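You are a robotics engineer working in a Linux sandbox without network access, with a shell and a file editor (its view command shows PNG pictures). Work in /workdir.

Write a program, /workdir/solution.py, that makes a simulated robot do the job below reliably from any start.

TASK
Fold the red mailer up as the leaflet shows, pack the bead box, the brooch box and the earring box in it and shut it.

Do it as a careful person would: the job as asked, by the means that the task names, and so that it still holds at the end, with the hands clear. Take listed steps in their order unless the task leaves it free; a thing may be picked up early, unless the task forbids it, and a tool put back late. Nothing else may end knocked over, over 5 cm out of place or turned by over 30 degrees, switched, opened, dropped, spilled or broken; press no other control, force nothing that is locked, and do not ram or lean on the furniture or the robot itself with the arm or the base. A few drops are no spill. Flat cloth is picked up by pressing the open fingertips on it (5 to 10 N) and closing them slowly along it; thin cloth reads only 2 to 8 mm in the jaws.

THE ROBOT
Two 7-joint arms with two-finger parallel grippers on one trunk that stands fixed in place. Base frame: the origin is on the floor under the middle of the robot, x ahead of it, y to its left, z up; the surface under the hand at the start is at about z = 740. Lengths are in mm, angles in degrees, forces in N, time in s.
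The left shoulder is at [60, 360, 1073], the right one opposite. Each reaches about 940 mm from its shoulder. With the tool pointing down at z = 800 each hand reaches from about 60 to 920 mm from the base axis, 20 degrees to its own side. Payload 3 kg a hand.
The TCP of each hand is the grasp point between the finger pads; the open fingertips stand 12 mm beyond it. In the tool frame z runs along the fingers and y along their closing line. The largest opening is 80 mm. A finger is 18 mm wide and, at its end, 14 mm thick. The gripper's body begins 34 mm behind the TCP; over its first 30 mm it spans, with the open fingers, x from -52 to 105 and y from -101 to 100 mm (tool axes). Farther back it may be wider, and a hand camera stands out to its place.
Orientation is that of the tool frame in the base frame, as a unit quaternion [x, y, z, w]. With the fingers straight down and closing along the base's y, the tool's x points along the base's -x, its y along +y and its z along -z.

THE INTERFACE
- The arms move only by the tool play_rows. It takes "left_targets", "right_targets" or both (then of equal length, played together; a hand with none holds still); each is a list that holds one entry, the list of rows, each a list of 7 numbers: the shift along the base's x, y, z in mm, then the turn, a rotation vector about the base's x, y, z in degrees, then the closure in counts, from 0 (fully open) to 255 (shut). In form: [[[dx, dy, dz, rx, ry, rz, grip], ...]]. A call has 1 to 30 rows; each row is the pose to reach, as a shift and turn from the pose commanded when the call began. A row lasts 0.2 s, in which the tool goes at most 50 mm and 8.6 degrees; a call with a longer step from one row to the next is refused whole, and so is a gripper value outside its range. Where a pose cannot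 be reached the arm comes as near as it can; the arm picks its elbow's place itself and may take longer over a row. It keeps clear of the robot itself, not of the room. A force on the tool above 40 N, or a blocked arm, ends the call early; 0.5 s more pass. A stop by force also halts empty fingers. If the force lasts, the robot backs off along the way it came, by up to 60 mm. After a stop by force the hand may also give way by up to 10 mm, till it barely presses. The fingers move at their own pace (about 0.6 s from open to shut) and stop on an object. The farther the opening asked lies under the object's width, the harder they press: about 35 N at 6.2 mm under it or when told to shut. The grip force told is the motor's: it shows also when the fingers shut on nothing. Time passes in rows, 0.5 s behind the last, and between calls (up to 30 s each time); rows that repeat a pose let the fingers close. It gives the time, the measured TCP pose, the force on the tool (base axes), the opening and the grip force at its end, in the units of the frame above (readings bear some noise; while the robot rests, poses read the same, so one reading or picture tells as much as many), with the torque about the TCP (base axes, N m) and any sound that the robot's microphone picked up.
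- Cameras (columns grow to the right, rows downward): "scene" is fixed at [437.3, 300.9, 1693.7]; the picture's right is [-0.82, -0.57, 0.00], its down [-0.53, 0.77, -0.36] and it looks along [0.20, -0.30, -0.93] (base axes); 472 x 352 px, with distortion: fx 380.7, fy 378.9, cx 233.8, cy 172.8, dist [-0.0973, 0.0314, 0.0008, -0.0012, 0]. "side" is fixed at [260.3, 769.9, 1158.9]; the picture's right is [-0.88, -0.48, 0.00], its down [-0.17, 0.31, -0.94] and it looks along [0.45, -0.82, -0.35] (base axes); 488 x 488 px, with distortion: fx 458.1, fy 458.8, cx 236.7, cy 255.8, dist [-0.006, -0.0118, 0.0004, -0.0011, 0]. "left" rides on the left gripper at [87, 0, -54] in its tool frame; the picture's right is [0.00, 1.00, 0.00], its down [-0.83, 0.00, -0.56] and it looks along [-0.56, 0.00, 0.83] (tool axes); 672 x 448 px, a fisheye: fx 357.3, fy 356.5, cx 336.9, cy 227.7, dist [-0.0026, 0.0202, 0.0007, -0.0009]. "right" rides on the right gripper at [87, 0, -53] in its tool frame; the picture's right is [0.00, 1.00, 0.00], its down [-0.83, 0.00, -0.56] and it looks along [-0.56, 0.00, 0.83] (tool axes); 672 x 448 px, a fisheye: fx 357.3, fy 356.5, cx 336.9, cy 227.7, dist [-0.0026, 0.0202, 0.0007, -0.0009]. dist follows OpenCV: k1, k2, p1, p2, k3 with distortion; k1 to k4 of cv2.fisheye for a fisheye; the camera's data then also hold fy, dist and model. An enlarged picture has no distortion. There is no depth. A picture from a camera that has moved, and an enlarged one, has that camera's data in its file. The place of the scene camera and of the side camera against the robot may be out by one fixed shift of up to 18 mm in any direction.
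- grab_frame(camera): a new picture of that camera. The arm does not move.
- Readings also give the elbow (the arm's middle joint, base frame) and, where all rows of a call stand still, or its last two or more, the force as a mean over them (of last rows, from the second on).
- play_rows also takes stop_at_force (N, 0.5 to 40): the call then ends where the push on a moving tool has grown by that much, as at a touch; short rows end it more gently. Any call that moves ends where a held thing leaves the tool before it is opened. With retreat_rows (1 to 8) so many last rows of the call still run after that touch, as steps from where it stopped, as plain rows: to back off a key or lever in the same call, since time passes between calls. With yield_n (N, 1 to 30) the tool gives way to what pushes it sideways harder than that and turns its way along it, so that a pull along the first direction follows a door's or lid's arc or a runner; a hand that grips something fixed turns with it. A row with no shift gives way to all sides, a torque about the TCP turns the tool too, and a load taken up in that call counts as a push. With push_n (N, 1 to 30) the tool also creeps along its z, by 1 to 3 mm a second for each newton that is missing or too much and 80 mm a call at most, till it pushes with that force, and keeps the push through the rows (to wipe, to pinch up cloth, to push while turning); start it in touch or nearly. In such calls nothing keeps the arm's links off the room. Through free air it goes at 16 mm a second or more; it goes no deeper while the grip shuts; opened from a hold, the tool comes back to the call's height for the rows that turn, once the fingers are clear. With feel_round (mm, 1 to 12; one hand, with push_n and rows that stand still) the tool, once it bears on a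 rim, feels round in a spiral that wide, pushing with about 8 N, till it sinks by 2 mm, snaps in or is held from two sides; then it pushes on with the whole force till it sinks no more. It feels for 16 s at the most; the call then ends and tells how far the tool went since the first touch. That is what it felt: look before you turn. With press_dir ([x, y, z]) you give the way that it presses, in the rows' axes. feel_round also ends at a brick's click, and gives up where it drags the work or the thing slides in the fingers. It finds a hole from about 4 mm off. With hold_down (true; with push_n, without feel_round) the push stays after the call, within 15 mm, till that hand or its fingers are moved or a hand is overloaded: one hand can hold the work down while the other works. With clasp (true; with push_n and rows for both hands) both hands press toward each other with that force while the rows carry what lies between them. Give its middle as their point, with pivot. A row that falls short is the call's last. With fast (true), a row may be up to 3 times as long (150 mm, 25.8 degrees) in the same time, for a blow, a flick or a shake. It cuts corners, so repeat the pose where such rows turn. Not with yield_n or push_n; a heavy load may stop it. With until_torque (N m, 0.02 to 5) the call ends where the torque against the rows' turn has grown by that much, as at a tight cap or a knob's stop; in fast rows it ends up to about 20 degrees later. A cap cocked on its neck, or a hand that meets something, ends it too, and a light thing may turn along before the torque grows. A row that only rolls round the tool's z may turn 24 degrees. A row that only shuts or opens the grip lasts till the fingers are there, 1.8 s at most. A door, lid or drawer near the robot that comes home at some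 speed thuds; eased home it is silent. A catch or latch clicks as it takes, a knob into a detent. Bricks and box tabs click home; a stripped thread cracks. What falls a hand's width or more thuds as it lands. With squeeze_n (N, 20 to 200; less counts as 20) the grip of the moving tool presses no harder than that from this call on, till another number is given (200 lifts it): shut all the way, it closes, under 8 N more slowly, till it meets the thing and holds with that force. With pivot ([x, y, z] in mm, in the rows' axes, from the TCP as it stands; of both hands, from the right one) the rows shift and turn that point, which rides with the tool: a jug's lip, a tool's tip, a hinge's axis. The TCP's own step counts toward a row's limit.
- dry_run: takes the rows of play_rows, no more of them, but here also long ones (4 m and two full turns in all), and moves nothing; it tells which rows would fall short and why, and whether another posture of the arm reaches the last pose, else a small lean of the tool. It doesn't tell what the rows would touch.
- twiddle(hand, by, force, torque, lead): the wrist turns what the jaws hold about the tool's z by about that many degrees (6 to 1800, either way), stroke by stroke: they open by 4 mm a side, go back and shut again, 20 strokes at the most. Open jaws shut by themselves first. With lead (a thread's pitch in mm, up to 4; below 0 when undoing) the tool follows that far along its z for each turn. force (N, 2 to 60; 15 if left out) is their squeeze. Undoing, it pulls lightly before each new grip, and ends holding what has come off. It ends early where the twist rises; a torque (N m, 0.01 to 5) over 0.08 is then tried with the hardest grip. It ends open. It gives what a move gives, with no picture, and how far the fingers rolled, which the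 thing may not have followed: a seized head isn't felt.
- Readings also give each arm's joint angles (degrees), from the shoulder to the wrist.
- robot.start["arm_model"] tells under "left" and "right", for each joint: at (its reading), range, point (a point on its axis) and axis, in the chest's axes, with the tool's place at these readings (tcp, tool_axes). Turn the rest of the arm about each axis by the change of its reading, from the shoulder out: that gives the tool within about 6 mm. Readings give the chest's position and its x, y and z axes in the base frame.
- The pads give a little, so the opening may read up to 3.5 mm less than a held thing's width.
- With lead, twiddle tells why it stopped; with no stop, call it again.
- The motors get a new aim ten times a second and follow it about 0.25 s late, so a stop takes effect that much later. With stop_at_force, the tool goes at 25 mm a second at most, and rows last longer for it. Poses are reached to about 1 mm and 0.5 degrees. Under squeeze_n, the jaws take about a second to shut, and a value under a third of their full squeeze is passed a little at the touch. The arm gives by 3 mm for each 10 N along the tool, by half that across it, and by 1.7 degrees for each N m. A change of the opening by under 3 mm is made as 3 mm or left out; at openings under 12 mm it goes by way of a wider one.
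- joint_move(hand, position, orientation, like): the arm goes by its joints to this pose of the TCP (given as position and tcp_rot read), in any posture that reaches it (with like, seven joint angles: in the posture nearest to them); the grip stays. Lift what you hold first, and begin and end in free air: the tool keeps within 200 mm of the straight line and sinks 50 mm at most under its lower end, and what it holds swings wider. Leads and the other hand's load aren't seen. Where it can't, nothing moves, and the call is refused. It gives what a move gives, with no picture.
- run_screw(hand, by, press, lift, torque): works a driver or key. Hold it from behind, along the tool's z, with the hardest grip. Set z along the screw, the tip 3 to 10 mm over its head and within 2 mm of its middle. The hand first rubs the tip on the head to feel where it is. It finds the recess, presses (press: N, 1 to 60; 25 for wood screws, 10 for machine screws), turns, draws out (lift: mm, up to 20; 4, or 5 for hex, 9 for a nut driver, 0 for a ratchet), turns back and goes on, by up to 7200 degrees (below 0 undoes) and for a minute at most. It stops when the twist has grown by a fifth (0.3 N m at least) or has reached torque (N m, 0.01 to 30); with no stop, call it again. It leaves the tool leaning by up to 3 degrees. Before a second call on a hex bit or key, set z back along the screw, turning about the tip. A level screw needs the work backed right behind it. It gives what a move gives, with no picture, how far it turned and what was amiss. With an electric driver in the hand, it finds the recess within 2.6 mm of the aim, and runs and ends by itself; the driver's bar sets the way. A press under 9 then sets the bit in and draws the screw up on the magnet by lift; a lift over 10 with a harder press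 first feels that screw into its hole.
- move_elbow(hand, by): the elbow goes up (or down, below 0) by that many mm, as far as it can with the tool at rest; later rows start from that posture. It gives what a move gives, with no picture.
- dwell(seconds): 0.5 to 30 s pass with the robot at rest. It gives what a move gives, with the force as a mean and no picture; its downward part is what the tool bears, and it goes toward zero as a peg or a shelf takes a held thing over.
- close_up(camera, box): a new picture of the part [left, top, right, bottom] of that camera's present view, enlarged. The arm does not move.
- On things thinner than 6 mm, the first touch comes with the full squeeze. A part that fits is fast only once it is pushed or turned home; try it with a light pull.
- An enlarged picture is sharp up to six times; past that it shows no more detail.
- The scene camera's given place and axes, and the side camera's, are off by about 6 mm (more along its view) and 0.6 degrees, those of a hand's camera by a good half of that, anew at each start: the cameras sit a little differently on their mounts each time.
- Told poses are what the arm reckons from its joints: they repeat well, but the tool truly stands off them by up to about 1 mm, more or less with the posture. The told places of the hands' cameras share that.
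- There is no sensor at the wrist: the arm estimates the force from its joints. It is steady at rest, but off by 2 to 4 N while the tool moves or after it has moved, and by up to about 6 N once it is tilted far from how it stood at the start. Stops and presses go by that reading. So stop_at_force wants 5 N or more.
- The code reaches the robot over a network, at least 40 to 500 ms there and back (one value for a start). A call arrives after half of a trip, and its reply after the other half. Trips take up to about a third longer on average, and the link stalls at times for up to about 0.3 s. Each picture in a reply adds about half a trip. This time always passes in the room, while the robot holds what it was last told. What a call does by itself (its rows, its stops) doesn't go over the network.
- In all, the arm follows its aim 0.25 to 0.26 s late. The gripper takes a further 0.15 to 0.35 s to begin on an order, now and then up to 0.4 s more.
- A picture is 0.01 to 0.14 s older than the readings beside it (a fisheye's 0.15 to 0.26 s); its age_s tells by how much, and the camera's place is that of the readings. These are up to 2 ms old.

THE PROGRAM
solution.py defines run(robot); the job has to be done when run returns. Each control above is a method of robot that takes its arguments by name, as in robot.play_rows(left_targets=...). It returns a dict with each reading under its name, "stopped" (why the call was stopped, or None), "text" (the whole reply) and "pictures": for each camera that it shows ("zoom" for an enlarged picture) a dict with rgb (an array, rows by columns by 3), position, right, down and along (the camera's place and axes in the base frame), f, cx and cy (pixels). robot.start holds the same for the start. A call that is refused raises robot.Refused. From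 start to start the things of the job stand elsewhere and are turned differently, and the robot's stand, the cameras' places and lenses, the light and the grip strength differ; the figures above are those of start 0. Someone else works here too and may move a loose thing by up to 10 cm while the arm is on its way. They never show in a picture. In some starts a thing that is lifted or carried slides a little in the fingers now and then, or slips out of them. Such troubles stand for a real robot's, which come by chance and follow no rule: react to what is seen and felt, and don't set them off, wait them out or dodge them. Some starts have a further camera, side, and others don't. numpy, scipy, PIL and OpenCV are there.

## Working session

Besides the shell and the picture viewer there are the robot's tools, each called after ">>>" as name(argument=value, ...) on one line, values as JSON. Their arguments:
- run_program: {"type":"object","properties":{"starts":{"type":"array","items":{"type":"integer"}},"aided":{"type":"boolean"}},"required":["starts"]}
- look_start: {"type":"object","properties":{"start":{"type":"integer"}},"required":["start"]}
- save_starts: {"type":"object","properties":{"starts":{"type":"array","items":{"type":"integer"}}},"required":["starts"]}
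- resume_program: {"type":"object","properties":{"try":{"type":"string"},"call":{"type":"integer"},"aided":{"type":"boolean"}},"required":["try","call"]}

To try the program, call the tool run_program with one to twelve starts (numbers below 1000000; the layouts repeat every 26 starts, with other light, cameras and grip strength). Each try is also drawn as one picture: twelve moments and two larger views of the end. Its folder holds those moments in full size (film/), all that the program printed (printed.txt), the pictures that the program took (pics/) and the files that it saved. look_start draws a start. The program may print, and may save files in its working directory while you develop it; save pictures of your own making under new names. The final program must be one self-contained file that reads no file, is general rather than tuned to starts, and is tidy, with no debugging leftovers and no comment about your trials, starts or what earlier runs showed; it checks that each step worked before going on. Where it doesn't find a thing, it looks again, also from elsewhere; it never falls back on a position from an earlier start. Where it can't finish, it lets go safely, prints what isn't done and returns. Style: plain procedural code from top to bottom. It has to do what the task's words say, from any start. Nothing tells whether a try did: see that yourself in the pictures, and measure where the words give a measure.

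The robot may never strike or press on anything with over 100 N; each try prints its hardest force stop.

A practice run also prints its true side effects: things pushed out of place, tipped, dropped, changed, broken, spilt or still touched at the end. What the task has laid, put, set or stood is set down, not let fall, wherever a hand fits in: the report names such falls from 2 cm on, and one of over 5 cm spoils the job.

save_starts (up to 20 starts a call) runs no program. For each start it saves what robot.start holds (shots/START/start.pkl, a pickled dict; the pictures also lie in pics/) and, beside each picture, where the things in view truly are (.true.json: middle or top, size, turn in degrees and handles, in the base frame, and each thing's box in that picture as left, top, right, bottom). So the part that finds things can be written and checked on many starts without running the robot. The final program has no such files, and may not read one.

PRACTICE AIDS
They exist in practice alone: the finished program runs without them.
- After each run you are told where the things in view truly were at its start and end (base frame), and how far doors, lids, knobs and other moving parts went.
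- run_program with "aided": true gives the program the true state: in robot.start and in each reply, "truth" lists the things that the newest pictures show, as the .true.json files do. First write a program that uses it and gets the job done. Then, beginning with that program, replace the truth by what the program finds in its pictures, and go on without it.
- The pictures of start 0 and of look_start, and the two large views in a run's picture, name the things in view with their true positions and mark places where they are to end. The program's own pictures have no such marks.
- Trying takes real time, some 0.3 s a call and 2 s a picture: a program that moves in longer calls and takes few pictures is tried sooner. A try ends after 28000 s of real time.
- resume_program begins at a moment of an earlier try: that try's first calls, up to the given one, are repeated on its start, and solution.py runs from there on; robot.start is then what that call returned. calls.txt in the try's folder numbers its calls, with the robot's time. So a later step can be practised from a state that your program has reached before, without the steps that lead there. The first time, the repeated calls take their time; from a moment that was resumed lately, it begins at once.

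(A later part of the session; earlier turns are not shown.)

```bash
cd /workdir/src; cat p3.py
```

```text
# ---------------------------------------------------------------- moving

def measured(side):
    return vec(*latest[f'{NAME[side]}_position']), Rotation.from_quat(latest[f'{NAME[side]}_tcp_rot']).as_matrix()


def opening(side):
    return latest[f'{NAME[side]}_grip_width']


def force(side):
    """The force on that hand, in the mailer's axes."""
    return vec(*latest[f'{NAME[side]}_ft_force']) @ mailer_frame()[1]


def wait(seconds):
    latest.update(robot.dwell(seconds=seconds))


def require(condition, complaint):
    if not condition:
        raise Trouble(complaint)


def lean_and_roll(side, axes):
    """An orientation as a lean (a rotation vector) after a roll about the vertical that this wrist can make."""
    across = np.cross(-H, axes[:, 2])
    lean = across / (np.linalg.norm(across) + 1e-9) * np.degrees(np.arccos(np.clip(-axes[2, 2], -1, 1)))
    x = turn(lean, -1) @ axes[:, 0]
    return lean, ROLL_MIDDLE[side] + wrapped(np.degrees(np.arctan2(-x[1], -x[0])) - ROLL_MIDDLE[side])


def rows_through(side, poses, step, swing):
    """Poses at most a step and a swing apart that lead from the hand's aim through the given ones."""
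    rows = [aim[side]]
    for position, axes, width in poses:
        start = np.hstack([rows[-1][0], *lean_and_roll(side, rows[-1][1]), rows[-1][2]])
        change = np.hstack([position, *lean_and_roll(side, axes), start[7] if width is None else width]) - start
        length = max(np.linalg.norm(change[:3]) / step, (np.linalg.norm(change[3:6]) + abs(change[6])) / swing)
        count = max(1, int(np.ceil(length - 1e-6)))
        for row in start + change * np.arange(1, count + 1)[:, None] / count:
            rows.append((row[:3], turn(row[3:6], 1) @ turn(H, row[6]) @ DOWN, row[7]))
    return rows[1:]


def as_targets(side, rows):
    position, axes, _ = aim[side]
    targets = [[*(row[0] - position), *Rotation.from_matrix(row[1] @ axes.T).as_rotvec(degrees=True),
                round(255 * (1 - np.clip(row[2], 0, 80) / 80))] for row in rows]
    return {f'{NAME[side]}_targets': [np.array(targets).tolist()]}


def move(side, *poses, step=44, swing=8.4, touch=None, firm=False, loaded=False, rough=False):
    """Take a hand through the poses. With touch it stops at that force; the result tells whether it did.

    A firm move may end at the robot's own force limit. A loaded hand must keep what it holds. A rough move
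    may fall short of a pose that is out of reach."""
    rows, hitches = rows_through(side, poses, step, swing), 0
    latest['busy hand'] = side
    while rows:
        batch, rows = rows[:30], rows[30:]
        latest.update(robot.play_rows(**as_targets(side, batch), **({'stop_at_force': touch} if touch else {})))
        aim[side] = batch[-1]
        sounds.extend(re.findall(r'click', latest['text']))
        if not latest['stopped'] and 'out of reach' not in latest['text']:
            continue
        number = re.search(r'row (\d+)', latest['text'])
        last = min(int(number[1]), len(batch)) - 1 if number else 0
        aim[side] = (*measured(side), batch[last][2])
        hitches += 1
        if not latest['stopped']:
            near = np.linalg.norm(aim[side][0] - batch[last][0]) < 15
            require(rough or near and hitches < 5, 'a pose is out of reach')
            rest = (batch[last + 1:] + rows)[2 * rough * hitches:] or (batch[last + 1:] + rows)[-1:]
            rows = rows_through(side, rest, step, swing) if hitches < 5 else []
        elif 'left the tool' in latest['text']:
            require(not loaded and hitches < 5, 'the hand lost what it held')
            rows = rows_through(side, batch[last:] + rows, step, swing)
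        else:
            require(touch or firm, f'the {NAME[side]} hand met something')
            return True
    return False


def jaws(side, width):
    move(side, (*aim[side][:2], width))


def shifted(pose, offset):
    """A pose moved by an offset that is given in the mailer's axes."""
    return (pose[0] + mailer_frame()[1] @ offset, *pose[1:])


def pivoted(pose, point, axis, angle):
    """A pose turned about a line that is given in the mailer's frame."""
    centre, fold = in_room(point), turn(mailer_frame()[1] @ axis, angle)
    return centre + fold @ (pose[0] - centre), fold @ pose[1], pose[2]


def travel(side, goal, *further, high=150, **options):
    """Rise to that height over the table at least, cross over, come down on the goal and go on from there."""
    def raised(pose):
        return (vec(*pose[0][:2], max(pose[0][2], known['z'] + high)), *pose[1:])

    move(side, raised(aim[side]), raised(goal), goal, *further, **options)


def tips(point, z, x, width=None, finger=None, face=0):
    """The pose that brings the middle between the fingertips to a point; all in the mailer's frame.

    With finger, a direction, the finger on that side comes there instead, face mm out from its pad."""
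    axes, offset = tool_axes(z, x), vec(0, 0, 12)
    if finger is not None:
        offset[1] = np.sign(axes[:, 1] @ finger) * (width / 2 + face)
    return in_room(point - axes @ offset), mailer_frame()[1] @ axes, width


def from_side(side, pitch, heading=0):
    """The tool's z and x for a hand that comes from that side, pitched down, with its camera on top."""
    inward = turn(H, heading) @ (-side * U)
    return inward * cos(pitch) - H * sin(pitch), inward * sin(pitch) + H * cos(pitch)


def from_top(toward_u=0, toward_v=0):
    """The tool's z and x for a hand that comes from above and leans so, with its camera to the front."""
    return -vec(np.tan(np.radians(toward_u)), np.tan(np.radians(toward_v)), 1), -V


def park(side, high=200):
    travel(side, tips(vec(side * 260, -20, 200), *from_top()), high=high, rough=True)
    aim[side] = (*measured(side), aim[side][2])


def lift_off(side, offset):
    """Take the load off a hand that presses down, and move it away by that offset."""
    pose = (*measured(side), None)
    move(side, shifted(pose, 4 * H), step=3)
    move(side, shifted(pose, offset))


def back_off():
    """Let go with the busy hand and then with the holding one; draw each back the way it points, and up."""
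    for side in (latest['busy hand'], -latest['busy hand']):
        position, axes = measured(side)
        if position[2] < known['z'] + 240:
            move(side, (position + 2 * H, axes, None), step=4, rough=True)
            jaws(side, np.clip(opening(side) + 8, 64, 80))
            move(side, (position - 60 * axes[:, 2] + 8 * H, axes, 80), step=12, rough=True)
        travel(side, (vec(*STAND_BY[side]), DOWN, None), high=260, rough=True)


# ---------------------------------------------------------------- looking

def eye_pose(side, target, heading, distance, tilt):
    """A pose from which the hand's camera sees the target along that heading, tilted from the vertical."""
    for tilt in range(tilt, 66, 5):
        axes = turn(H, heading) @ turn(V, 24 - tilt) @ DOWN
        position = target - distance * turn(H, heading) @ vec(sin(tilt), 0, -cos(tilt)) - axes @ CAMERA_MOUNT
        if spare_reach(side, position, axes[:, 2]) > 15:
            break
    return position, axes, 80


def photograph(side, pose, high=150):
    travel(side, pose, pose, pose, high=high, rough=True)
    aim[side] = (*measured(side), 80)
    return make_view(side, robot.grab_frame(camera=NAME[side])['pictures'][NAME[side]], aim[-side])


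def view_mailer(side):
    """Photograph the mailer from that side's front corner; the higher it stands, the flatter the view."""
    risen = np.clip(known['back'] / 75, 0, 1)
    target = in_room(vec(side * 30, 15 * risen, 10 + 55 * risen))
    return photograph(side, eye_pose(side, target, side * 42, 355, int(40 + 12 * risen)), high=200 + 60 * risen)


def look(side, *creases, slack=30):
    """See with one hand where the mailer stands, and at what angles these creases are."""
    before = mailer_frame()[0]
    state, share = read_mailer([view_mailer(side)], creases)
    require(share > 0.6, 'the mailer does not look as it should')
    known.update(state)
    require(np.linalg.norm(mailer_frame()[0] - before) < slack, 'the mailer has moved')


def look_afresh():
    """See with both hands where the mailer stands, taking none of its angles for granted."""
    creases = ['front', 'back', 'lid', 'tuck']
    for name in NAME.values():
        ears = [f'{name} front ear', f'{name} back ear'] if known[f'{name} wall'] < 30 else []
        creases += [f'{name} wall', f'{name} wing', *ears]
    for _ in range(2):
        views, before = [], mailer_frame()[0]
        for side in NAME:
            views.append(view_mailer(side))
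            move(side, (vec(*STAND_BY[side]), DOWN, None), rough=True)
        state, share = read_mailer(views, creases)
        require(share > 0.5, 'the mailer is not in sight')
        known.update(state)
        if np.linalg.norm(mailer_frame()[0] - before) < 40:
            break
```

```bash
cd /workdir/src; cat p4.py | head -420
```

```text
# ---------------------------------------------------------------- finding the blank

def survey():
    """Look over the table with both hands till the flat blank is found."""
    for x, y, lean in ((470, 0, 0), (520, -60, 10), (440, 60, -8)):
        axes = turn(V, -lean) @ DOWN
        views = [photograph(side, (vec(x, y - 30 - side * 200, 1070), axes, 80)) for side in NAME]
        place, quality = search_blank(views)
        if quality > 0.7:
            known.update(fit_mailer(views[1:], {**known, **place}, POSE_DOUBTS, (12, 6, 3))[0])
            return views
    raise Trouble('the flat mailer is not in sight')


def prying_side():
    """The hand that the blank's front edge is turned to."""
    return RIGHT if -55 < known['yaw'] < 90 else LEFT


def lifting_finger(v, h):
    """That hand upright and open, with the back of its leading finger at this place before the base."""
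    return tips(vec(prying_side() * 35, v, h), -H, prying_side() * U, 80, V, 14)


def find_blank():
    """Find the blank, the table's height, the errors of both cameras and the way to the workplace."""
    overviews, views = survey(), []
    first = prying_side()
    move(-first, (vec(*STAND_BY[-first]), DOWN, 80), rough=True)
    travel(first, lifting_finger(-55, 20))
    require(move(first, lifting_finger(-55, -25), step=2, touch=7), 'the table is not where it should be')
    height = measured(first)[0][2] - 12 - CARD
    lift_off(first, 100 * H)
    for side in (first, -first):
        views += [photograph(side, eye_pose(side, in_room(15 * V), heading, 325, tilt), 250)
                  for heading, tilt in CALIBRATION_VIEWS[side]]
        if side == first:
            move(side, (vec(*STAND_BY[side]), DOWN, 80), rough=True)
    mounts = {key: doubt for side in NAME for key, doubt in zip(mount_keys(side), (3, 3, 5, 0.4, 0.4, 0.4))}
    state = fit_mailer(overviews + views, {**known, 'z': height}, {**POSE_DOUBTS, **mounts}, (16, 8, 4))[0]
    shares = [mailer_edges(view, state, 4)[4].mean() for view in overviews + views]
    require(min(shares) > 0.6, 'the pictures of the blank do not agree')
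    known.update(state)
    boxes.update(find_boxes(overviews[0]))
    map_table(overviews + views)
    known['workplace'] = known['roomy place'] = choose_workplace()


# ---------------------------------------------------------------- the front and back walls

def press_down(side, pose, give, load, unloaded):
    """Lower a hand from a pose that is just in touch till it bears that load; it gives so much for each N."""
    asked = 0
    for _ in range(7):
        asked += 0.9 * (load - (force(side)[2] - unloaded))
        move(side, shifted(pose, give * asked), step=2)
        if force(side)[2] - unloaded > load - 4:
            return
    raise Trouble('there is nothing to hold down')


def hold_flat(side, u, v, load, heading=0):
    """Hold the card down on the table with the open fingertips."""
    z, x = from_side(side, 53, heading)
    pose = tips(vec(u, v, CARD + 7 * cos(53)), z, x, 76)
    travel(side, shifted(pose, 30 * H))
    unloaded = force(side)[2]
    move(side, shifted(pose, 2 * H), step=10)
    press_down(side, pose, -0.15 * (H + z * z[2]), load, unloaded)


def on_wall(end, angle, r, u, behind=0):
    """The point r from the crease of the front wall (end -1) or the back wall (+1), and so far behind it."""
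    return vec(u, end * (HALF_DEPTH + r * cos(angle) + behind * sin(angle)),
               CARD / 2 + r * sin(angle) - behind * cos(angle))


def front_grip(side, angle, u=60, lean=24, r=40, width=None):
    """The pose in which the hand of that side has the front wall, standing at that angle, in its jaws."""
    down = V * cos(angle) - H * sin(angle)
    return tips(on_wall(-1, angle, r, side * u), down * cos(lean) - side * U * sin(lean), side * U, width)


def pinch_front(side, angle, u=60, lean=24, high=150):
    width = min(80, 56 + 1.5 * max(0, abs(angle - known['front']) - 18))
    travel(side, front_grip(side, angle, u, lean, 85, width), high=high)
    move(side, front_grip(side, angle, u, lean), step=15)
    jaws(side, 0)
    require(1.2 < opening(side) < 6, 'the front wall is not in the jaws')
    known['front'] = angle


def pry_front_up(side):
    """Press a fingertip against the front wall's edge and take the edge up along its arc."""
    travel(side, lifting_finger(-124, 6))
    move(side, lifting_finger(-124, 0.3), lifting_finger(-119, 0.3), step=2)
    unloaded = force(side)[1]
    for edge in range(-117, -105):
        move(side, lifting_finger(edge, 0.3))
        if unloaded - force(side)[1] > 6:
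            break
    arc = (2, 4, 7, 10, 15, 20, 27, 34, 41, 48, 55, 62, 68)
    move(side, *[lifting_finger(edge + WALL * (1 - cos(a)) + a / 60, 0.3 + 62 * sin(a)) for a in arc], step=7)
    wait(4)
    move(side, lifting_finger(-100, 52), lifting_finger(-125, 55), lifting_finger(-125, 100), step=20)
    known['front'] = 38


def carry_to_workplace(side):
    """Draw the mailer over the table by its front wall, which this hand holds."""
    origin, axes = mailer_frame()
    position, tool = axes.T @ (aim[side][0] - origin), axes.T @ aim[side][1]
    route = [(vec(x, y, known['z']) + turn(H, yaw) @ position, turn(H, yaw) @ tool, None)
             for x, y, yaw in choose_route()]
    lifted = [shifted(pose, 12 * H) for pose in [aim[side]] + route]
    move(side, *lifted, route[-1], step=15, swing=4, loaded=True)
    known.update(zip(('x', 'y', 'yaw'), known['workplace']))


def raise_back():
    """Hold the lid down and swing the base up over the back wall's crease, by the front wall."""
    grip, held_at = aim[LEFT], known['front']

    def swung(base, front=None):
        front = np.interp(base, (0, 30, 84), (CARRY_ANGLE, 42, 22)) if front is None else front
        return pivoted(pivoted(grip, on_wall(-1, 0, 0, 0), -U, front - held_at), on_wall(1, 0, 0, 0), -U, base)

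    hold_flat(RIGHT, 62, 152, 20)
    move(LEFT, *map(swung, (6, 12, 20, 30, 40, 50, 60, 72, 84)), step=12, swing=5, loaded=True)
    wait(7)
    move(LEFT, *map(swung, (70, 58, 48)), step=12, swing=5, loaded=True)
    lift_off(RIGHT, vec(150, 0, 30))
    move(LEFT, *[shifted(swung(base), 3 * H) for base in (35, 22, 10, 0)], swung(0, 75), swung(0, 90),
         step=12, swing=5, loaded=True)
    wait(3)
    move(LEFT, swung(0, CARRY_ANGLE), step=12, swing=5)
    known.update(front=48, back=40)


def let_go(side, width):
    """Open the jaws, draw them off the card and take the hand aside, under the other arm."""
    jaws(side, width)
    position, axes, _ = aim[side]
    clear = (position - 34 * axes[:, 2], axes, None)
    move(side, clear, shifted(clear, side * 70 * U + 25 * H))


def pin_cloth(side, spot):
    """Put the shut fingers lightly on the cloth, so that it stays behind when the blank is drawn from under it."""
    axes = turn(V, -28) @ DOWN
    pose = (spot - 12 * axes[:, 2], axes, 0)
    travel(side, shifted(pose, 55 * H))
    unloaded = force(side)[2]
    move(side, pose, step=4, touch=7)
    press_down(side, (*measured(side), None), -0.3 * H, 11, unloaded)


def fetch_mailer(side):
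    """Get the front wall up with this hand, and take the mailer to the workplace by it."""
    require(side == prying_side(), 'the mailer is not turned as it should be')
    heading = np.clip(known['yaw'], -98, -65 if side == LEFT else -92) - known['yaw']
    hold_flat(-side, -side * 50, 62, 27, heading)
    look(side, slack=15)
    if known['front'] < 25:
        pry_front_up(side)
    move(-side, shifted(aim[-side], 3 * H))
    pinch_front(side, CARRY_ANGLE, 35, 18, high=110)
    lift_off(-side, turn(H, -95 - known['yaw']) @ vec(-side * 130, 0, 120))
    spot = spot_on_cloth()
    if spot is None:
        move(-side, (vec(*STAND_BY[-side]), DOWN, None), rough=True)
        carry_to_workplace(side)
    else:
        pin_cloth(-side, spot)
        carry_to_workplace(side)
        lift_off(-side, 150 * H)


def start_folding():
    """Bring the mailer to the workplace, with its front wall in the left hand, and start the back wall's fold."""
    if known['back'] > 25:
        return
    if prying_side() == RIGHT:
        fetch_mailer(RIGHT)
        let_go(RIGHT, 80)
        look(RIGHT, 'front', slack=50)
    fetch_mailer(LEFT)
    look(RIGHT)
    raise_back()
    let_go(LEFT, 80)
    park(LEFT)
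    look(RIGHT, 'back', 'front')
    require(known['back'] > 25, 'the back wall did not come up')


def bear_on_wall(load):
    """Press the over-folded wall down with the right hand and hold it, so that its crease sets."""
    pose, unloaded, lowered = aim[RIGHT], force(RIGHT)[2] - 3, 0
    for _ in range(5):
        lowered += np.clip(0.45 * (load - (force(RIGHT)[2] - unloaded)), 0, 5)
        move(RIGHT, shifted(pose, -lowered * H), step=2)
        if force(RIGHT)[2] - unloaded > load - 2:
            break
    wait(8)


def overfold_back():
    """Push the back wall, with the lid on it, far past upright so that it springs back to about upright."""
    offset, axes = panel_poses(known)['tuck']
    _, v, h = in_mailer(offset + axes @ (272 * V))
    rest = np.degrees(np.arctan2(h, v - HALF_DEPTH)) + 3

    def at_edge(angle):
        return tips(on_wall(1, angle, 220 + 0.3 * (angle - rest), 15, CARD / 2) + vec(0, 9, -24), *from_top(10, -4), 0)

    def on_face(angle, r, lean):
        corner = vec(0, 6.5 * sin(angle - lean), -2 * cos(angle))
        return tips(on_wall(1, angle, r, 15, CARD / 2) + corner, *from_top(10, lean))

    travel(RIGHT, shifted(at_edge(rest), 18 * V), high=h + 42)
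    pushes = ((85, 0), (100, 0), (115, 5), (128, 12), (139, 20))
    move(RIGHT, *map(at_edge, np.linspace(rest, max(rest, 72), 6)),
         *[on_face(angle, 200, lean) for angle, lean in pushes], step=14)
    move(RIGHT, *[on_face(angle, r, 22) for angle, r in ((137, 150), (134, 100), (132, 60), (134, 46), (139, 46))],
         step=12)
    bear_on_wall(15)
    way_back = ((134, 60, 22), (134, 150, 22), (130, 205, 12), (110, 205, 0), (90, 205, 0), (72, 205, 0), (72, 250, 0))
    move(RIGHT, *[on_face(*place) for place in way_back], step=25)
    known['back'] = 84


def overfold_front():
    hand = from_top(12, -5)

    def at_edge(angle):
        return tips(on_wall(-1, angle, WALL, 30, CARD / 2) + vec(0, -9, -19), *hand)

    def on_face(angle, r):
        return tips(on_wall(-1, angle, r, 30, CARD / 2) + vec(0, -6.5 * sin(angle), -2 * cos(angle)), *hand)

    travel(RIGHT, tips(vec(30, -128, 18), *hand, 0), high=120)
    move(RIGHT, *map(at_edge, (48, 60, 72, 85)), *[on_face(angle, 44) for angle in (100, 112, 125, 138)], step=10)
    bear_on_wall(15)
    move(RIGHT, on_face(115, 50), on_face(80, 55), tips(vec(30, -100, 90), *hand), step=25)
    known['front'] = 83


def fold_ears(side):
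    """Start each ear's fold near its foot, then push both far past square so that they stay turned in."""
    def one_ear(end, angle, clear=0):
        behind = CARD / 2 + clear
        point = vec(side * (85 + 45 * cos(angle) + behind * sin(angle)),
                    end * (52.5 - 45 * sin(angle) + behind * cos(angle)), 14)
        if end < 0:
            return tips(point, *from_side(side, 40), 0, V, 14)
        return tips(point, *from_side(side, 40), np.interp(angle, (0, 75), (70, 30)), V)

    def between(u, width, h=30):
        return tips(vec(side * u, 0, h), *from_side(side, 24), width)

    def both_ears(angle, r, fingers):
        return between(85 + r * cos(angle) + 1.4 * sin(angle), 2 * (54 - r * sin(angle) + 1.4 * cos(angle)) - fingers)

    travel(side, shifted(one_ear(1, 0, 10), side * 50 * U), high=110)
    for end, angle in ((1, 72), (-1, 78)):
        move(side, shifted(one_ear(end, 0, 10), side * 50 * U), one_ear(end, 0, 10), step=30)
        move(side, *[one_ear(end, a) for a in np.linspace(0, angle, 6)], step=6)
        wait(2)
        move(side, one_ear(end, angle - 25, 2), one_ear(end, 25, 4), shifted(one_ear(end, 25, 4), side * 45 * U),
             step=15)
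    move(side, between(155, 76), between(117, 76), step=15)
    move(side, *[both_ears(a, 40, 0) for a in (35, 45, 55, 65, 75, 90)],
         *[both_ears(a, 26, 28) for a in (105, 120, 135)], step=5)
    wait(8)
    move(side, both_ears(110, 26, 28), between(150, 20, 40), step=15)
    known.update({f'{NAME[side]} front ear': 79, f'{NAME[side]} back ear': 79, 'front': 74, 'back': 74})


def stand_ends_up(side):
    """With the other hand holding the far flap, stand the front and back walls up and turn these ears in."""
    ears = f'{NAME[side]} front ear', f'{NAME[side]} back ear'
    hold_flat(-side, -side * 182, 0, 28)
    look(side, slack=15)
    if side == RIGHT:
        for wall, overfold in (('back', overfold_back), ('front', overfold_front)):
            if known[wall] < 68:
                overfold()
                look(RIGHT, wall)
                require(known[wall] > 68, f'the {wall} wall does not stay up')
    fold_ears(side)
    look(side, *ears)
    require(min(known[ear] for ear in ears) > 58, f'the {NAME[side]} ears do not stay in')
    park(side)
    lift_off(-side, 90 * H)


# ---------------------------------------------------------------- the side walls

def raise_flap(side):
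    """The other hand heaves the mailer by its front wall; this one goes under the flap and folds it up."""
    def under(angle, r=105):
        point = vec(side * (HALF_WIDTH + r * cos(angle) + 5 * sin(angle)), -30,
                    CARD / 2 + r * sin(angle) - 7 * cos(angle))
        return tips(point, *from_side(side, np.interp(angle, (25, 45, 90), (32, 20, 25))))

    grip = aim[-side]
    travel(side, tips(vec(side * 262, -30, 45), *from_side(side, 32), 0))
    move(-side, shifted(pivoted(grip, 0 * H, -V, side * 11), 38 * H), step=15, swing=4, loaded=True)
    move(side, under(27, 108), step=20)
    move(-side, grip, step=8, swing=3, loaded=True)
    move(side, *map(under, (35, 45, 60, 75, 85, 93)), step=14)
    wait(5)
    move(side, under(70), under(48, 115), under(42, 165), step=25)
    known[f'{NAME[side]} wall'] = 46


def nudge_back_wall(side):
    """Push the back wall upright once more, so that its ear lies low enough for the flap to roll over it."""
    def behind(angle, r=198):
        return tips(on_wall(1, angle, r, side * 45, CARD / 2) + 9 * V, *from_top(side * 25), 0)

    travel(side, behind(62, 205), high=260)
    move(side, behind(70), behind(80), behind(89), behind(80), behind(78, 245), step=14)
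    move(side, tips(vec(side * 200, -14, 260), *from_top(side * 25)))


def straddle(side, h, width, u=90.6, lean=0):
    """The hand over the side wall, with the pad of its outer finger against the wall's outside."""
    return tips(vec(side * u, -14, h), *from_top(side * lean), width, side * U)


def roll_flap(side):
    """Push the flap upright and roll it over the ears, till it hangs down inside between the jaws."""
    def pushing(u, h, width):
        return tips(vec(side * u, -14, h), *from_top(side * 45), width, -side * U, 14)

    top, inner = f'{NAME[side]} wall top', f'{NAME[side]} inner wall'
    if known[top] < 20:
        poses = [pushing(200, 70, 0), pushing(165, 75, 0), pushing(130, 92, 10), pushing(105, 100, 30),
                 pushing(86, 102, 50), pushing(66, 96, 55)]
    else:
        poses = [straddle(side, h, 60, u, 45) for u, h in ((170, 36), (134, 40), (115, 46))]
    travel(side, poses[0])
    for pose in poses[1:] + [straddle(side, 50, 52, 94, 45), straddle(side, 46, 50, lean=35),
                             straddle(side, 46, 46, lean=18), straddle(side, 46, 44), straddle(side, 27, 40)]:
        move(side, pose, step=10, swing=5)
    known.update({top: 47, inner: 54})


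def astride(side, *places):
    """Take the hand that straddles the side wall to these heights and openings, one after the other."""
    for h, width in places:
        move(side, *[straddle(side, h, width, min(85.6 + width / 2, 92) if width < 15 else 90.6)] * 2,
             step=3, firm=True)


def squeeze_wall(side):
    """Squeeze the inner wall up to the outer one, so that its tab slides along the floor to the slot."""
    astride(side, (27, 26), (27, 15), (27, 7))
    for _ in range(3):
        if opening(side) > 10.5:
            astride(side, (27, 24), (27, 7))
    astride(side, (27, 13), (21.5, 13), (21.5, 7))


def hold_back_upright(side):
    """Pinch the lid's flat wing and hold the back wall upright by it, so that the far ear lies low."""
    def grip(u, v, h=120, width=60):
        return tips(vec(side * u, v, h), *from_side(side, 6), width)

    move(side, shifted(aim[side], side * 70 * U + 25 * H),
         tips(vec(side * 230, -HALF_DEPTH, 130), *from_side(side, 50), 60), grip(185, 60), grip(140, 60))
    move(side, grip(104, 60), step=15)
    jaws(side, 0)
    require(1.2 < opening(side) < 6, 'the wing is not in the jaws')
    move(side, grip(104, HALF_DEPTH, width=0), step=4)


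def seat_tab(side):
    """Press the tab into its slot with the palm on the wall's top. Tells whether it clicked home."""
    for deep in (11, 9.5, 8.5, 8.5):
        astride(side, (21.5, 13), (deep, 13))
        if sounds:
            return True
        astride(side, (21.5, 13), (21.5, 7), (deep, 7))
    return bool(sounds)


def build_side_wall(side):
    """While the other hand holds the front wall upright, roll this side's flap into a double wall."""
    wall, top, inner = (f'{NAME[side]} {part}' for part in ('wall', 'wall top', 'inner wall'))
    if known[wall] > 82 and known[inner] > 82:
        return
    look(side)
    park(side)
    pinch_front(-side, min(90, known['front'] + 14))
    move(-side, front_grip(-side, 90), step=8, swing=5, loaded=True)
    known['front'] = 90
    if known[wall] < 30:
        raise_flap(side)
        look(side, wall)
        require(known[wall] > 30, f'the {NAME[side]} flap did not come up')
    if known['back'] < 82:
        nudge_back_wall(side)
    sounds.clear()
    roll_flap(side)
    squeeze_wall(side)
    if side == RIGHT:
        let_go(LEFT, 36)
        hold_back_upright(LEFT)
    clicked = seat_tab(side)
    move(side, tips(vec(side * 85, -14, 25), *from_top(), 60), tips(vec(side * 85, -14, 76), *from_top()),
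         tips(vec(side * 180, -14, 100), *from_top(side * 25)))
    if clicked:
        known.update({wall: 90, top: 85, inner: 95, 'back': 88})
        known.update({f'{NAME[side]} front ear': 89, f'{NAME[side]} back ear': 89})
    park(side)
    let_go(-side, 36)
```

```bash
cd /workdir/src; sed -n 420,800p p4.py
```

```text
    let_go(-side, 36)
    park(-side)
    look(side, wall)
    require(clicked and known[wall] > 82, f'the {NAME[side]} wall did not lock')


# ---------------------------------------------------------------- packing

def slide_to_workplace():
    """Draw the partly folded mailer to the workplace."""
    side = RIGHT if known['left wing'] > 30 else prying_side()
    pinch_front(side, max(CARRY_ANGLE, known['front']), *((60, 24) if known['back'] > 60 else (35, 18)))
    carry_to_workplace(side)
    let_go(side, 40)
    park(side)
    look(-side, 'front')
    park(-side)


def place_for_packing():
    """Folded, the mailer needs less room: move it to where the left arm gets past the lid and reaches inside."""
    known['workplace'] = choose_workplace()
    if np.linalg.norm(known['workplace'][:2] - (known['x'], known['y'])) > 32:
        slide_to_workplace()


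def place_for_shutting():
    """Go back if the mailer was moved to the right for packing: the right hand needs room beside it again."""
    if known['roomy place'][1] > known['y'] + 35:
        known['workplace'] = known['roomy place']
        slide_to_workplace()


def heading_to(point):
    return np.degrees(np.arctan2(point[1] - 360, point[0] - 60))


def search_box(name):
    """Look for a box where it was last seen, and then over the table. Tells whether it was found."""
    places = [(box_frame(boxes.pop(name))[0], 260)] if name in boxes else []
    places += [(vec(x, y, known['z']), 400) for x, y in ((640, 170), (760, 90), (520, 260), (520, 40), (680, 320))]
    for target, distance in places:
        boxes.update(find_boxes(photograph(LEFT, eye_pose(LEFT, target, heading_to(target) / 2, distance, 25))))
        if name in boxes:
            return True
    return False


def crowding(box, axes, size):
    """How much too near the other boxes lie to the fingers that are to take this box across that size."""
    fingers = box_frame(box)[0] + np.outer((-1, 1), axes[:, 1]) * (size / 2 + 16)
    return sum(max(0, 42 - np.linalg.norm(fingers - box_frame(other)[0], axis=1).min())
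               for other in boxes.values() if other['name'] != box['name'])


def box_grip(box, by_ends=False):
    """A pose with the jaws across the box's width or length; if possible upright, within reach and clear of things."""
    centre, (length, width) = box_frame(box)[0], BOX_SIZE[box['name']]
    choices = []
    for quarter in range(0, 4, 1 if by_ends or length == width else 2):
        roll = ROLL_MIDDLE[LEFT] + wrapped(box['yaw'] + 90 * quarter - ROLL_MIDDLE[LEFT])
        size = length if quarter % 2 else width
        for pitch in (0, 10, -10, 20, 30, 36):
            axes = turn(H, roll) @ turn(V, pitch) @ DOWN
            position = centre - 9 * axes[:, 2]
            body = in_mailer(position + vec((0, 101, -50), (0, -101, -50), (100, 0, -50)) @ axes.T)
            cost = abs(pitch) + 0.08 * abs(roll) + 50 * (abs(roll - ROLL_MIDDLE[LEFT]) > 155)
            cost += 3 * max(0, 30 - spare_reach(LEFT, position, axes[:, 2])) + 3 * crowding(box, axes, size)
            cost += 100 * np.any((np.abs(body[:, 0]) < 150) & (np.abs(body[:, 1]) < 95))
            choices.append((cost, position, axes, size + 16))
    return min(choices, key=lambda choice: choice[0])[1:]


def pick_up_box(name, by_ends=False):
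    """Take a box with the left hand. Gives the box's corners in the tool's frame."""
    for _ in range(3):
        position, axes, _ = box_grip(boxes[name], by_ends)
        seen = find_boxes(photograph(LEFT, (position - 60 * axes[:, 2], axes, 80), high=130))
        require(name in seen, f'the {name} is no longer where it was')
        shift = np.linalg.norm(box_frame(seen[name])[0] - box_frame(boxes[name])[0])
        boxes.update(seen)
        if shift < 12:
            break
    _, axes, width = grip = box_grip(boxes[name], by_ends)
    require(by_ends or crowding(boxes[name], axes, width - 16) < 10, f'another box lies too near the {name}')
    move(LEFT, shifted(grip, 22 * H))
    move(LEFT, shifted(grip, -14 * H), step=3, touch=7)
    position = measured(LEFT)[0]
    require(position[2] < grip[0][2] + 2, f'the fingers landed on something beside the {name}')
    centre = vec(*box_frame(boxes[name])[0][:2], position[2] + 12 * axes[2, 2] - 7 * abs(axes[2, 0]) + BOX_HEIGHT / 2)
    position = position + 4 * H
    move(LEFT, (position, axes, None))
    jaws(LEFT, 0)
    require(abs(opening(LEFT) + 17 - width) < 4, f'the {name} is not in the jaws')
    half = vec(*BOX_SIZE[name], BOX_HEIGHT) / 2
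    level = np.column_stack([np.cross(axes[:, 1], H), axes[:, 1], H])
    corners = np.array([half * (x, y, z) for x in (-1, 1) for y in (-1, 1) for z in (-1, 1)]) @ level.T
    return (corners + centre - position) @ axes


def bring_box_nearer(name):
    """Take a box that lies awkwardly, and stand it on a free spot of the table where it is easy to reach."""
    pick_up_box(name, by_ends=True)
    room = np.minimum(known['to things'], known['to edge'])
    cost = np.hypot(MAP_X - 620, MAP_Y - known['y'] - 320) + 10 * np.maximum(75 - room, 0)
    cost += 10 * np.maximum(280 - np.hypot(MAP_X - known['x'], MAP_Y - known['y']), 0)
    spot = {'x': MAP_X.flat[cost.argmin()], 'y': MAP_Y.flat[cost.argmin()]}
    position, axes, _ = aim[LEFT]
    goal = (position + box_frame({**boxes[name], **spot})[0] - box_frame(boxes[name])[0], axes, None)
    travel(LEFT, shifted(goal, 10 * H), high=70, step=20, loaded=True)
    move(LEFT, shifted(goal, -12 * H), step=3, touch=7, loaded=True)
    boxes[name].update(spot)
    jaws(LEFT, 76)


def set_box_in(name, corners):
    """Set the held box down in its place in the row. The hand leans at the ends to clear the side walls."""
    end, width = BOX_PLACE[name], BOX_SIZE[name][1]
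    hand = from_top(-14 * end)
    around_tips = (corners - 12 * H) @ tool_axes(*hand).T
    u = end * (62.5 - width / 2) if end else -sum(BOX_PLACE[other] * BOX_SIZE[other][1] for other in BOX_SIZE) / 2
    v = -4
    lowest = max(CARD + 0.5 - around_tips[:, 2].min(), 12 if end else 21.5)
    crossing = RIM + 14 - around_tips[:, 2].min()
    move(LEFT, shifted(aim[LEFT], 20 * H), step=15, loaded=True)
    travel(LEFT, tips(vec(-245, -20, crossing), *hand), tips(vec(u - 4 * end, v, crossing), *hand),
           high=crossing + 12, step=30, loaded=True)
    move(LEFT, tips(vec(u - 3 * end, v, lowest + 24), *hand), step=12, loaded=True)
    goal = tips(vec(u, v, lowest), *hand)
    move(LEFT, goal, step=4, touch=8, loaded=True)
    require(opening(LEFT) > width - 6, f'the {name} has left the jaws')
    require(measured(LEFT)[0][2] < goal[0][2] + 10, f'something is in the way of the {name}')
    jaws(LEFT, width + 6)
    move(LEFT, tips(vec(u - 3 * end, v, 45), *hand), tips(vec(u - 5 * end, v, 100), *hand), step=15)


def area_inside():
    """How much of the mailer's floor is covered with things, as the left hand sees it from above."""
    view = photograph(LEFT, tips(vec(-20, -15, 165), *from_top(-10), 80), high=170)
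    park(LEFT)
    foreign, seen = from_above(view, 'foreign', CARD + BOX_HEIGHT)
    u, v, _ = np.moveaxis(in_mailer(np.dstack([MAP_X, MAP_Y, MAP_X])), -1, 0)
    covered = cv2.morphologyEx(np.uint8((foreign > 0) & seen), cv2.MORPH_CLOSE, np.ones((3, 3)))
    return covered[(np.abs(u) < 78) & (np.abs(v) < 46)].sum() * CELL ** 2


def put_box_back(grip):
    """Set a box that is still in the jaws down where it was taken from."""
    if 30 < opening(LEFT) < 58 and latest['left_grasp_force'] > 5:
        travel(LEFT, shifted(grip, 20 * H), high=170, step=25)
        move(LEFT, shifted(grip, -3 * H), step=3, touch=7)


def pack_box(name):
    if search_box(name):
        position, axes, _ = box_grip(boxes[name])
        far = spare_reach(LEFT, position, axes[:, 2]) < 22 or -axes[2, 2] < cos(15)
        if far or crowding(boxes[name], axes, BOX_SIZE[name][1]) > 6:
            bring_box_nearer(name)
        corners = pick_up_box(name)
        grip = aim[LEFT]
        try:
            set_box_in(name, corners)
        except Trouble:
            put_box_back(grip)
            raise
        del boxes[name]
    area = area_inside()
    require(area - known['packed area'] > 0.5 * np.prod(BOX_SIZE[name]), f'the {name} is not seen in the mailer')
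    known['packed area'] = area


# ---------------------------------------------------------------- the lid

def with_lid(pose):
    """A pose that is meant for an upright lid, moved with the lid as it really stands."""
    pose = pivoted(pose, vec(0, HALF_DEPTH, HINGE), U, known['back'] + known['lid'] - 90)
    return shifted(pose, WALL * cos(known['back']) * V)


def on_tuck(lid, tuck, r, outside=0):
    """The point r along the tuck and so far outside it, with the lid and the tuck at these angles."""
    return vec(0, HALF_DEPTH - LID * sin(lid) - r * sin(lid + tuck) + outside * cos(lid + tuck),
               HINGE + LID * cos(lid) + r * cos(lid + tuck) + outside * sin(lid + tuck))


def crease_tuck():
    """Bend the tuck forward. It must keep some spring, to bear on the front wall when the lid is shut."""
    def grip(angle, back=0, width=None):
        point = on_tuck(0, angle, 31 + back * cos(55)) - U * (46 + back * sin(55))
        return with_lid(tips(point, (V * sin(angle) - H * cos(angle)) * cos(55) + U * sin(55),
                             H * cos(angle) - V * sin(angle), width))

    start = known['tuck']
    travel(LEFT, grip(start, 55, 64), high=240)
    move(LEFT, grip(start), step=15)
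    jaws(LEFT, 0)
    require(1.2 < opening(LEFT) < 6, 'the tuck is not in the jaws')
    move(LEFT, *map(grip, np.linspace(start, 80, 9)), step=8, swing=5)
    wait(4)
    move(LEFT, *map(grip, (70, 60, 50, 44)), step=8, swing=5)
    jaws(LEFT, 30)
    move(LEFT, grip(44, 60))
    known['tuck'] = 44


def fold_wing(side):
    """Push a wing of the lid square, then squeeze it nearly flat on the lid so that it stays turned in."""
    hand = from_side(side, 6)

    def pushing(angle, clear=0):
        behind = CARD / 2 + clear
        point = vec(side * (77 + 46 * cos(angle) + behind * sin(angle)),
                    HALF_DEPTH - 46 * sin(angle) + behind * cos(angle), 116)
        return with_lid(tips(point, *hand, 0, -V, 14))

    def around(u, before, behind):
        return with_lid(tips(vec(side * u, HALF_DEPTH + (behind - before) / 2, 116), *hand, before + behind))

    travel(side, shifted(pushing(0, 14), side * 45 * U), high=130)
    move(side, pushing(0, 14), step=20)
    move(side, *map(pushing, (0, 10, 20, 32, 45)), step=6)
    move(side, *map(pushing, (60, 75, 90)), step=1.6)
    squeeze = [(78.5, 34, 24)] * 3 + [(70, 34, 20), (64, 34, 8), (55, 32, 3), (48, 24, 1.4)] + [(45, 11.6, 1.4)] * 2
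    move(side, *[around(*place) for place in squeeze], step=5)
    wait(8)
    move(side, around(48, 24, 4), around(55, 34, 8), around(85, 34, 8), around(150, 34, 8), step=12)
    known[f'{NAME[side]} wing'] = 97


def prepare_tuck_and_left_wing():
    """While the right hand holds the front wall, the left one creases the tuck and the left wing."""
    look(LEFT)
    park(LEFT)
    pinch_front(RIGHT, 90)
    look(LEFT)
    if known['tuck'] < 30:
        crease_tuck()
    if known['left wing'] < 78:
        fold_wing(LEFT)
    look(LEFT, 'tuck', 'left wing')
    require(known['tuck'] > 30, 'the tuck does not stay bent')
    require(known['left wing'] > 78, 'the left wing does not stay in')
    park(LEFT)
    jaws(RIGHT, 30)
    move(RIGHT, front_grip(RIGHT, 90, r=74), shifted(front_grip(RIGHT, 90, r=74), vec(30, -70, 10)))
    park(RIGHT)


def prepare_right_wing():
    """While the left hand pinches the left wall, in front of the left wing, the right one creases the right wing."""
    def grip(back):
        return tips(vec(-85.3, -27.5 - back * sin(30), 52 + back * cos(30)), *from_top(0, -30), 36)

    travel(LEFT, grip(55))
    move(LEFT, grip(0), step=12)
    jaws(LEFT, 0)
    require(4 < opening(LEFT) < 14, 'the left wall is not in the jaws')
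    move(LEFT, shifted(aim[LEFT], -2 * H))
    look(RIGHT, 'lid', slack=12)
    fold_wing(RIGHT)
    look(RIGHT, 'right wing')
    require(known['right wing'] > 78, 'the right wing does not stay in')
    let_go(LEFT, 36)
    park(LEFT)


def hold_left_wall():
    pose = tips(vec(-82, 0, RIM + 9), *from_side(LEFT, 8), 56)
    travel(LEFT, shifted(pose, vec(-53, 0, 6)), high=130)
    move(LEFT, shifted(pose, 4 * H), step=12)
    press_down(LEFT, pose, -0.27 * H, 28, force(LEFT)[2])


def span(front_pad, tilt, width):
    """The right hand from above with its jaws along v, tilted toward the front, and its front pad at that point."""
    across = V * cos(tilt) + H * sin(tilt)
    return tips(front_pad + across * width / 2, V * sin(tilt) - H * cos(tilt), U, width)


def lead_tuck_in():
    """Span the tuck and the lid with the jaws, turn with them, and lead the tuck in behind the front wall."""
    hinge, slant = vec(0, HALF_DEPTH, HINGE), known['back'] + known['lid'] - 90

    def leading(lid, tuck, r, tilt, gap):
        lid, tilt = max(lid, slant), min(30, tilt + max(0, slant - lid))
        point = on_tuck(lid, tuck, r, CARD / 2)
        width = (CARD / 2 + gap - (point - hinge) @ (V * cos(lid) + H * sin(lid))) / cos(lid - tilt)
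        return span(point, tilt, min(width, 76))

    def easing(lid, r, low, width):
        point = hinge + r * (H * cos(lid) - V * sin(lid)) + CARD / 2 * (V * cos(lid) + H * sin(lid))
        tilt = np.degrees(np.arcsin((point[2] - low) / width))
        return span(point - width * (V * cos(tilt) + H * sin(tilt)), tilt, width)

    travel(RIGHT, leading(0, 21, 62, 0, 42), high=240)
    for place in ((0, 34, 40, 0, 41), (0, 64, 37, -6, 30), (0, 90, 36, -16, 27), (0, 107, 36.5, -27, 20),
                  (5, 112, 35, -33, 8), (15, 114, 35, -25, 1), (30, 114, 35, -10, 0), (45, 114, 35, 5, 0),
                  (55, 114, 35, 15, 0), (63, 113, 35, 23, 0)):
        move(RIGHT, leading(*place), step=7)
    for place in ((67, 53, 72, 60), (75, 55, 70, 62), (83, 58, 68, 62)):
        move(RIGHT, easing(*place), step=5)
    lift_off(LEFT, vec(-80, 0, 2))


def press_lid_home():
    move(RIGHT, span(vec(0, -66, 67), 0, 62), span(vec(0, -66, 65), 0, 62), step=3)
    wait(4)
    move(RIGHT, span(vec(0, -66, 72), 0, 62), step=3)
    move(RIGHT, span(vec(0, -66, 150), 0, 62))
    known.update({'lid': 90, 'tuck': 89})


def shut_mailer():
    """Crease the tuck and the wings; then the left hand holds the mailer down and the right one shuts the lid."""
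    if known['lid'] < 20 and (known['tuck'] < 30 or known['left wing'] < 78):
        prepare_tuck_and_left_wing()
    if known['lid'] < 20 and known['right wing'] < 78:
        prepare_right_wing()
    if known['lid'] < 70:
        hold_left_wall()
        look(RIGHT, 'lid', slack=12)
        lead_tuck_in()
    else:
        travel(RIGHT, span(vec(0, -66, 105), 0, 62))
    press_lid_home()
    park(LEFT)
    look(RIGHT, 'lid')
    park(RIGHT)
    require(known['lid'] > 78, 'the lid does not stay shut')


# ---------------------------------------------------------------- the job

def recover():
    """After a trouble: let go, see how the mailer stands now, and bring it back if it has left the workplace."""
    back_off()
    if 'workplace' not in known:
        return
    look_afresh()
    strayed = np.abs(vec(known['x'], known['y'], known['yaw']) - known['workplace']) > (22, 25, 6)
    if strayed.any() and known['back'] > 25 and known['right wing'] < 30:
        slide_to_workplace()


def achieve(step, *arguments):
    """Do a step, up to four times. Tells whether it worked."""
    for attempt in range(4):
        try:
            if attempt:
                recover()
            step(*arguments)
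            return True
        except (Trouble, robot.Refused) as trouble:
            print(f'Trouble: {trouble}.')
    return False


def begin(given_robot):
    global robot
    robot = given_robot
    latest.update(robot.start, **{'busy hand': LEFT})
    aim.update({side: (*measured(side), opening(side)) for side in NAME})
    boxes.clear()
    known.clear()
    known.update(dict.fromkeys(CREASES + mount_keys(LEFT) + mount_keys(RIGHT) + ['x', 'y', 'packed area'], 0.0))
    known.update(yaw=-90.0, z=TABLE)


def run(given_robot):
    begin(given_robot)
    steps = [('finding the mailer', find_blank),
             ('starting the front and back walls', start_folding),
             ('the front and back walls and the right ears', stand_ends_up, RIGHT),
             ('the left ears', stand_ends_up, LEFT),
             ('the right wall', build_side_wall, RIGHT),
             ('the left wall', build_side_wall, LEFT),
             ('placing the mailer for packing', place_for_packing),
             *[(f'packing the {name}', pack_box, name) for name in BOX_PLACE],
             ('placing the mailer for shutting', place_for_shutting),
             ('shutting the lid', shut_mailer)]
```

```bash
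cd /workdir; ls runs | tail -14; grep -n -i "other arm" runs/037_start136/printed.txt | head -8 | cut -c1-600; grep -n -i "other arm" runs/037_start148/printed.txt | head -4 | cut -c1-600; grep -n -i "other arm" runs/037_start1{34,46}/printed.txt | head -4 | cut -c1-600; grep -n "def spare_reach" -A12 src/p*.py; grep -n "SHOULDER\|^LEFT\|^NAME\|^RIGHT" src/p1.py; cat dev/ed.py; grep -rn -i "elbow" runs/035*/printed.txt | head -10 | cut -c1-400
```

```text
036_start126
036_start127
037_start132
037_start134
037_start135
037_start136
037_start139
037_start141
037_start142
037_start146
037_start148
037_start149
037_start150
037_start152
src/p2.py:86:def spare_reach(side, position, z):
src/p2.py-87-    """How much farther the arm could stretch with the TCP at this position and the tool along z."""
src/p2.py-88-    wrist = position - 207 * z - vec(60, -360 * side, 1073)
src/p2.py-89-    along = (wrist * z).sum(-1)
src/p2.py-90-    return 719 - np.hypot(along, np.sqrt((wrist ** 2).sum(-1) - along ** 2) - 88)
src/p2.py-91-
src/p2.py-92-
src/p2.py-93-def gaps_to(mask):
src/p2.py-94-    """For each cell of the map the distance to the nearest cell of the mask; negative within it."""
src/p2.py-95-    outside, inside = (cv2.distanceTransform(np.uint8(cells), cv2.DIST_L2, 5) for cells in (~mask, mask))
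src/p2.py-96-    return CELL * np.clip(outside - inside, -300, 300)
src/p2.py-97-
src/p2.py-98-
15:LEFT, RIGHT = -1, 1
16:NAME = {LEFT: 'left', RIGHT: 'right'}
def edit(f,*pairs):
    f=f'/workdir/src/{f}.py'; s=open(f).read()
    for a,b in zip(pairs[::2],pairs[1::2]):
        assert s.count(a)==1,(s.count(a),a[:80]); s=s.replace(a,b)
    open(f,'w').write(s)
def func(f,name,new):
    import re
    f=f'/workdir/src/{f}.py'; s=open(f).read(); m=re.search(rf'^def {name}\(.*?(?=^\n\n\S|\Z)',s,re.S|re.M); assert m,name
    s=s[:m.start()]+new.strip('\n')+'\n'+s[m.end():] if new.strip() else s[:m.start()]+s[m.end()+2:]
    open(f,'w').write(s)
```

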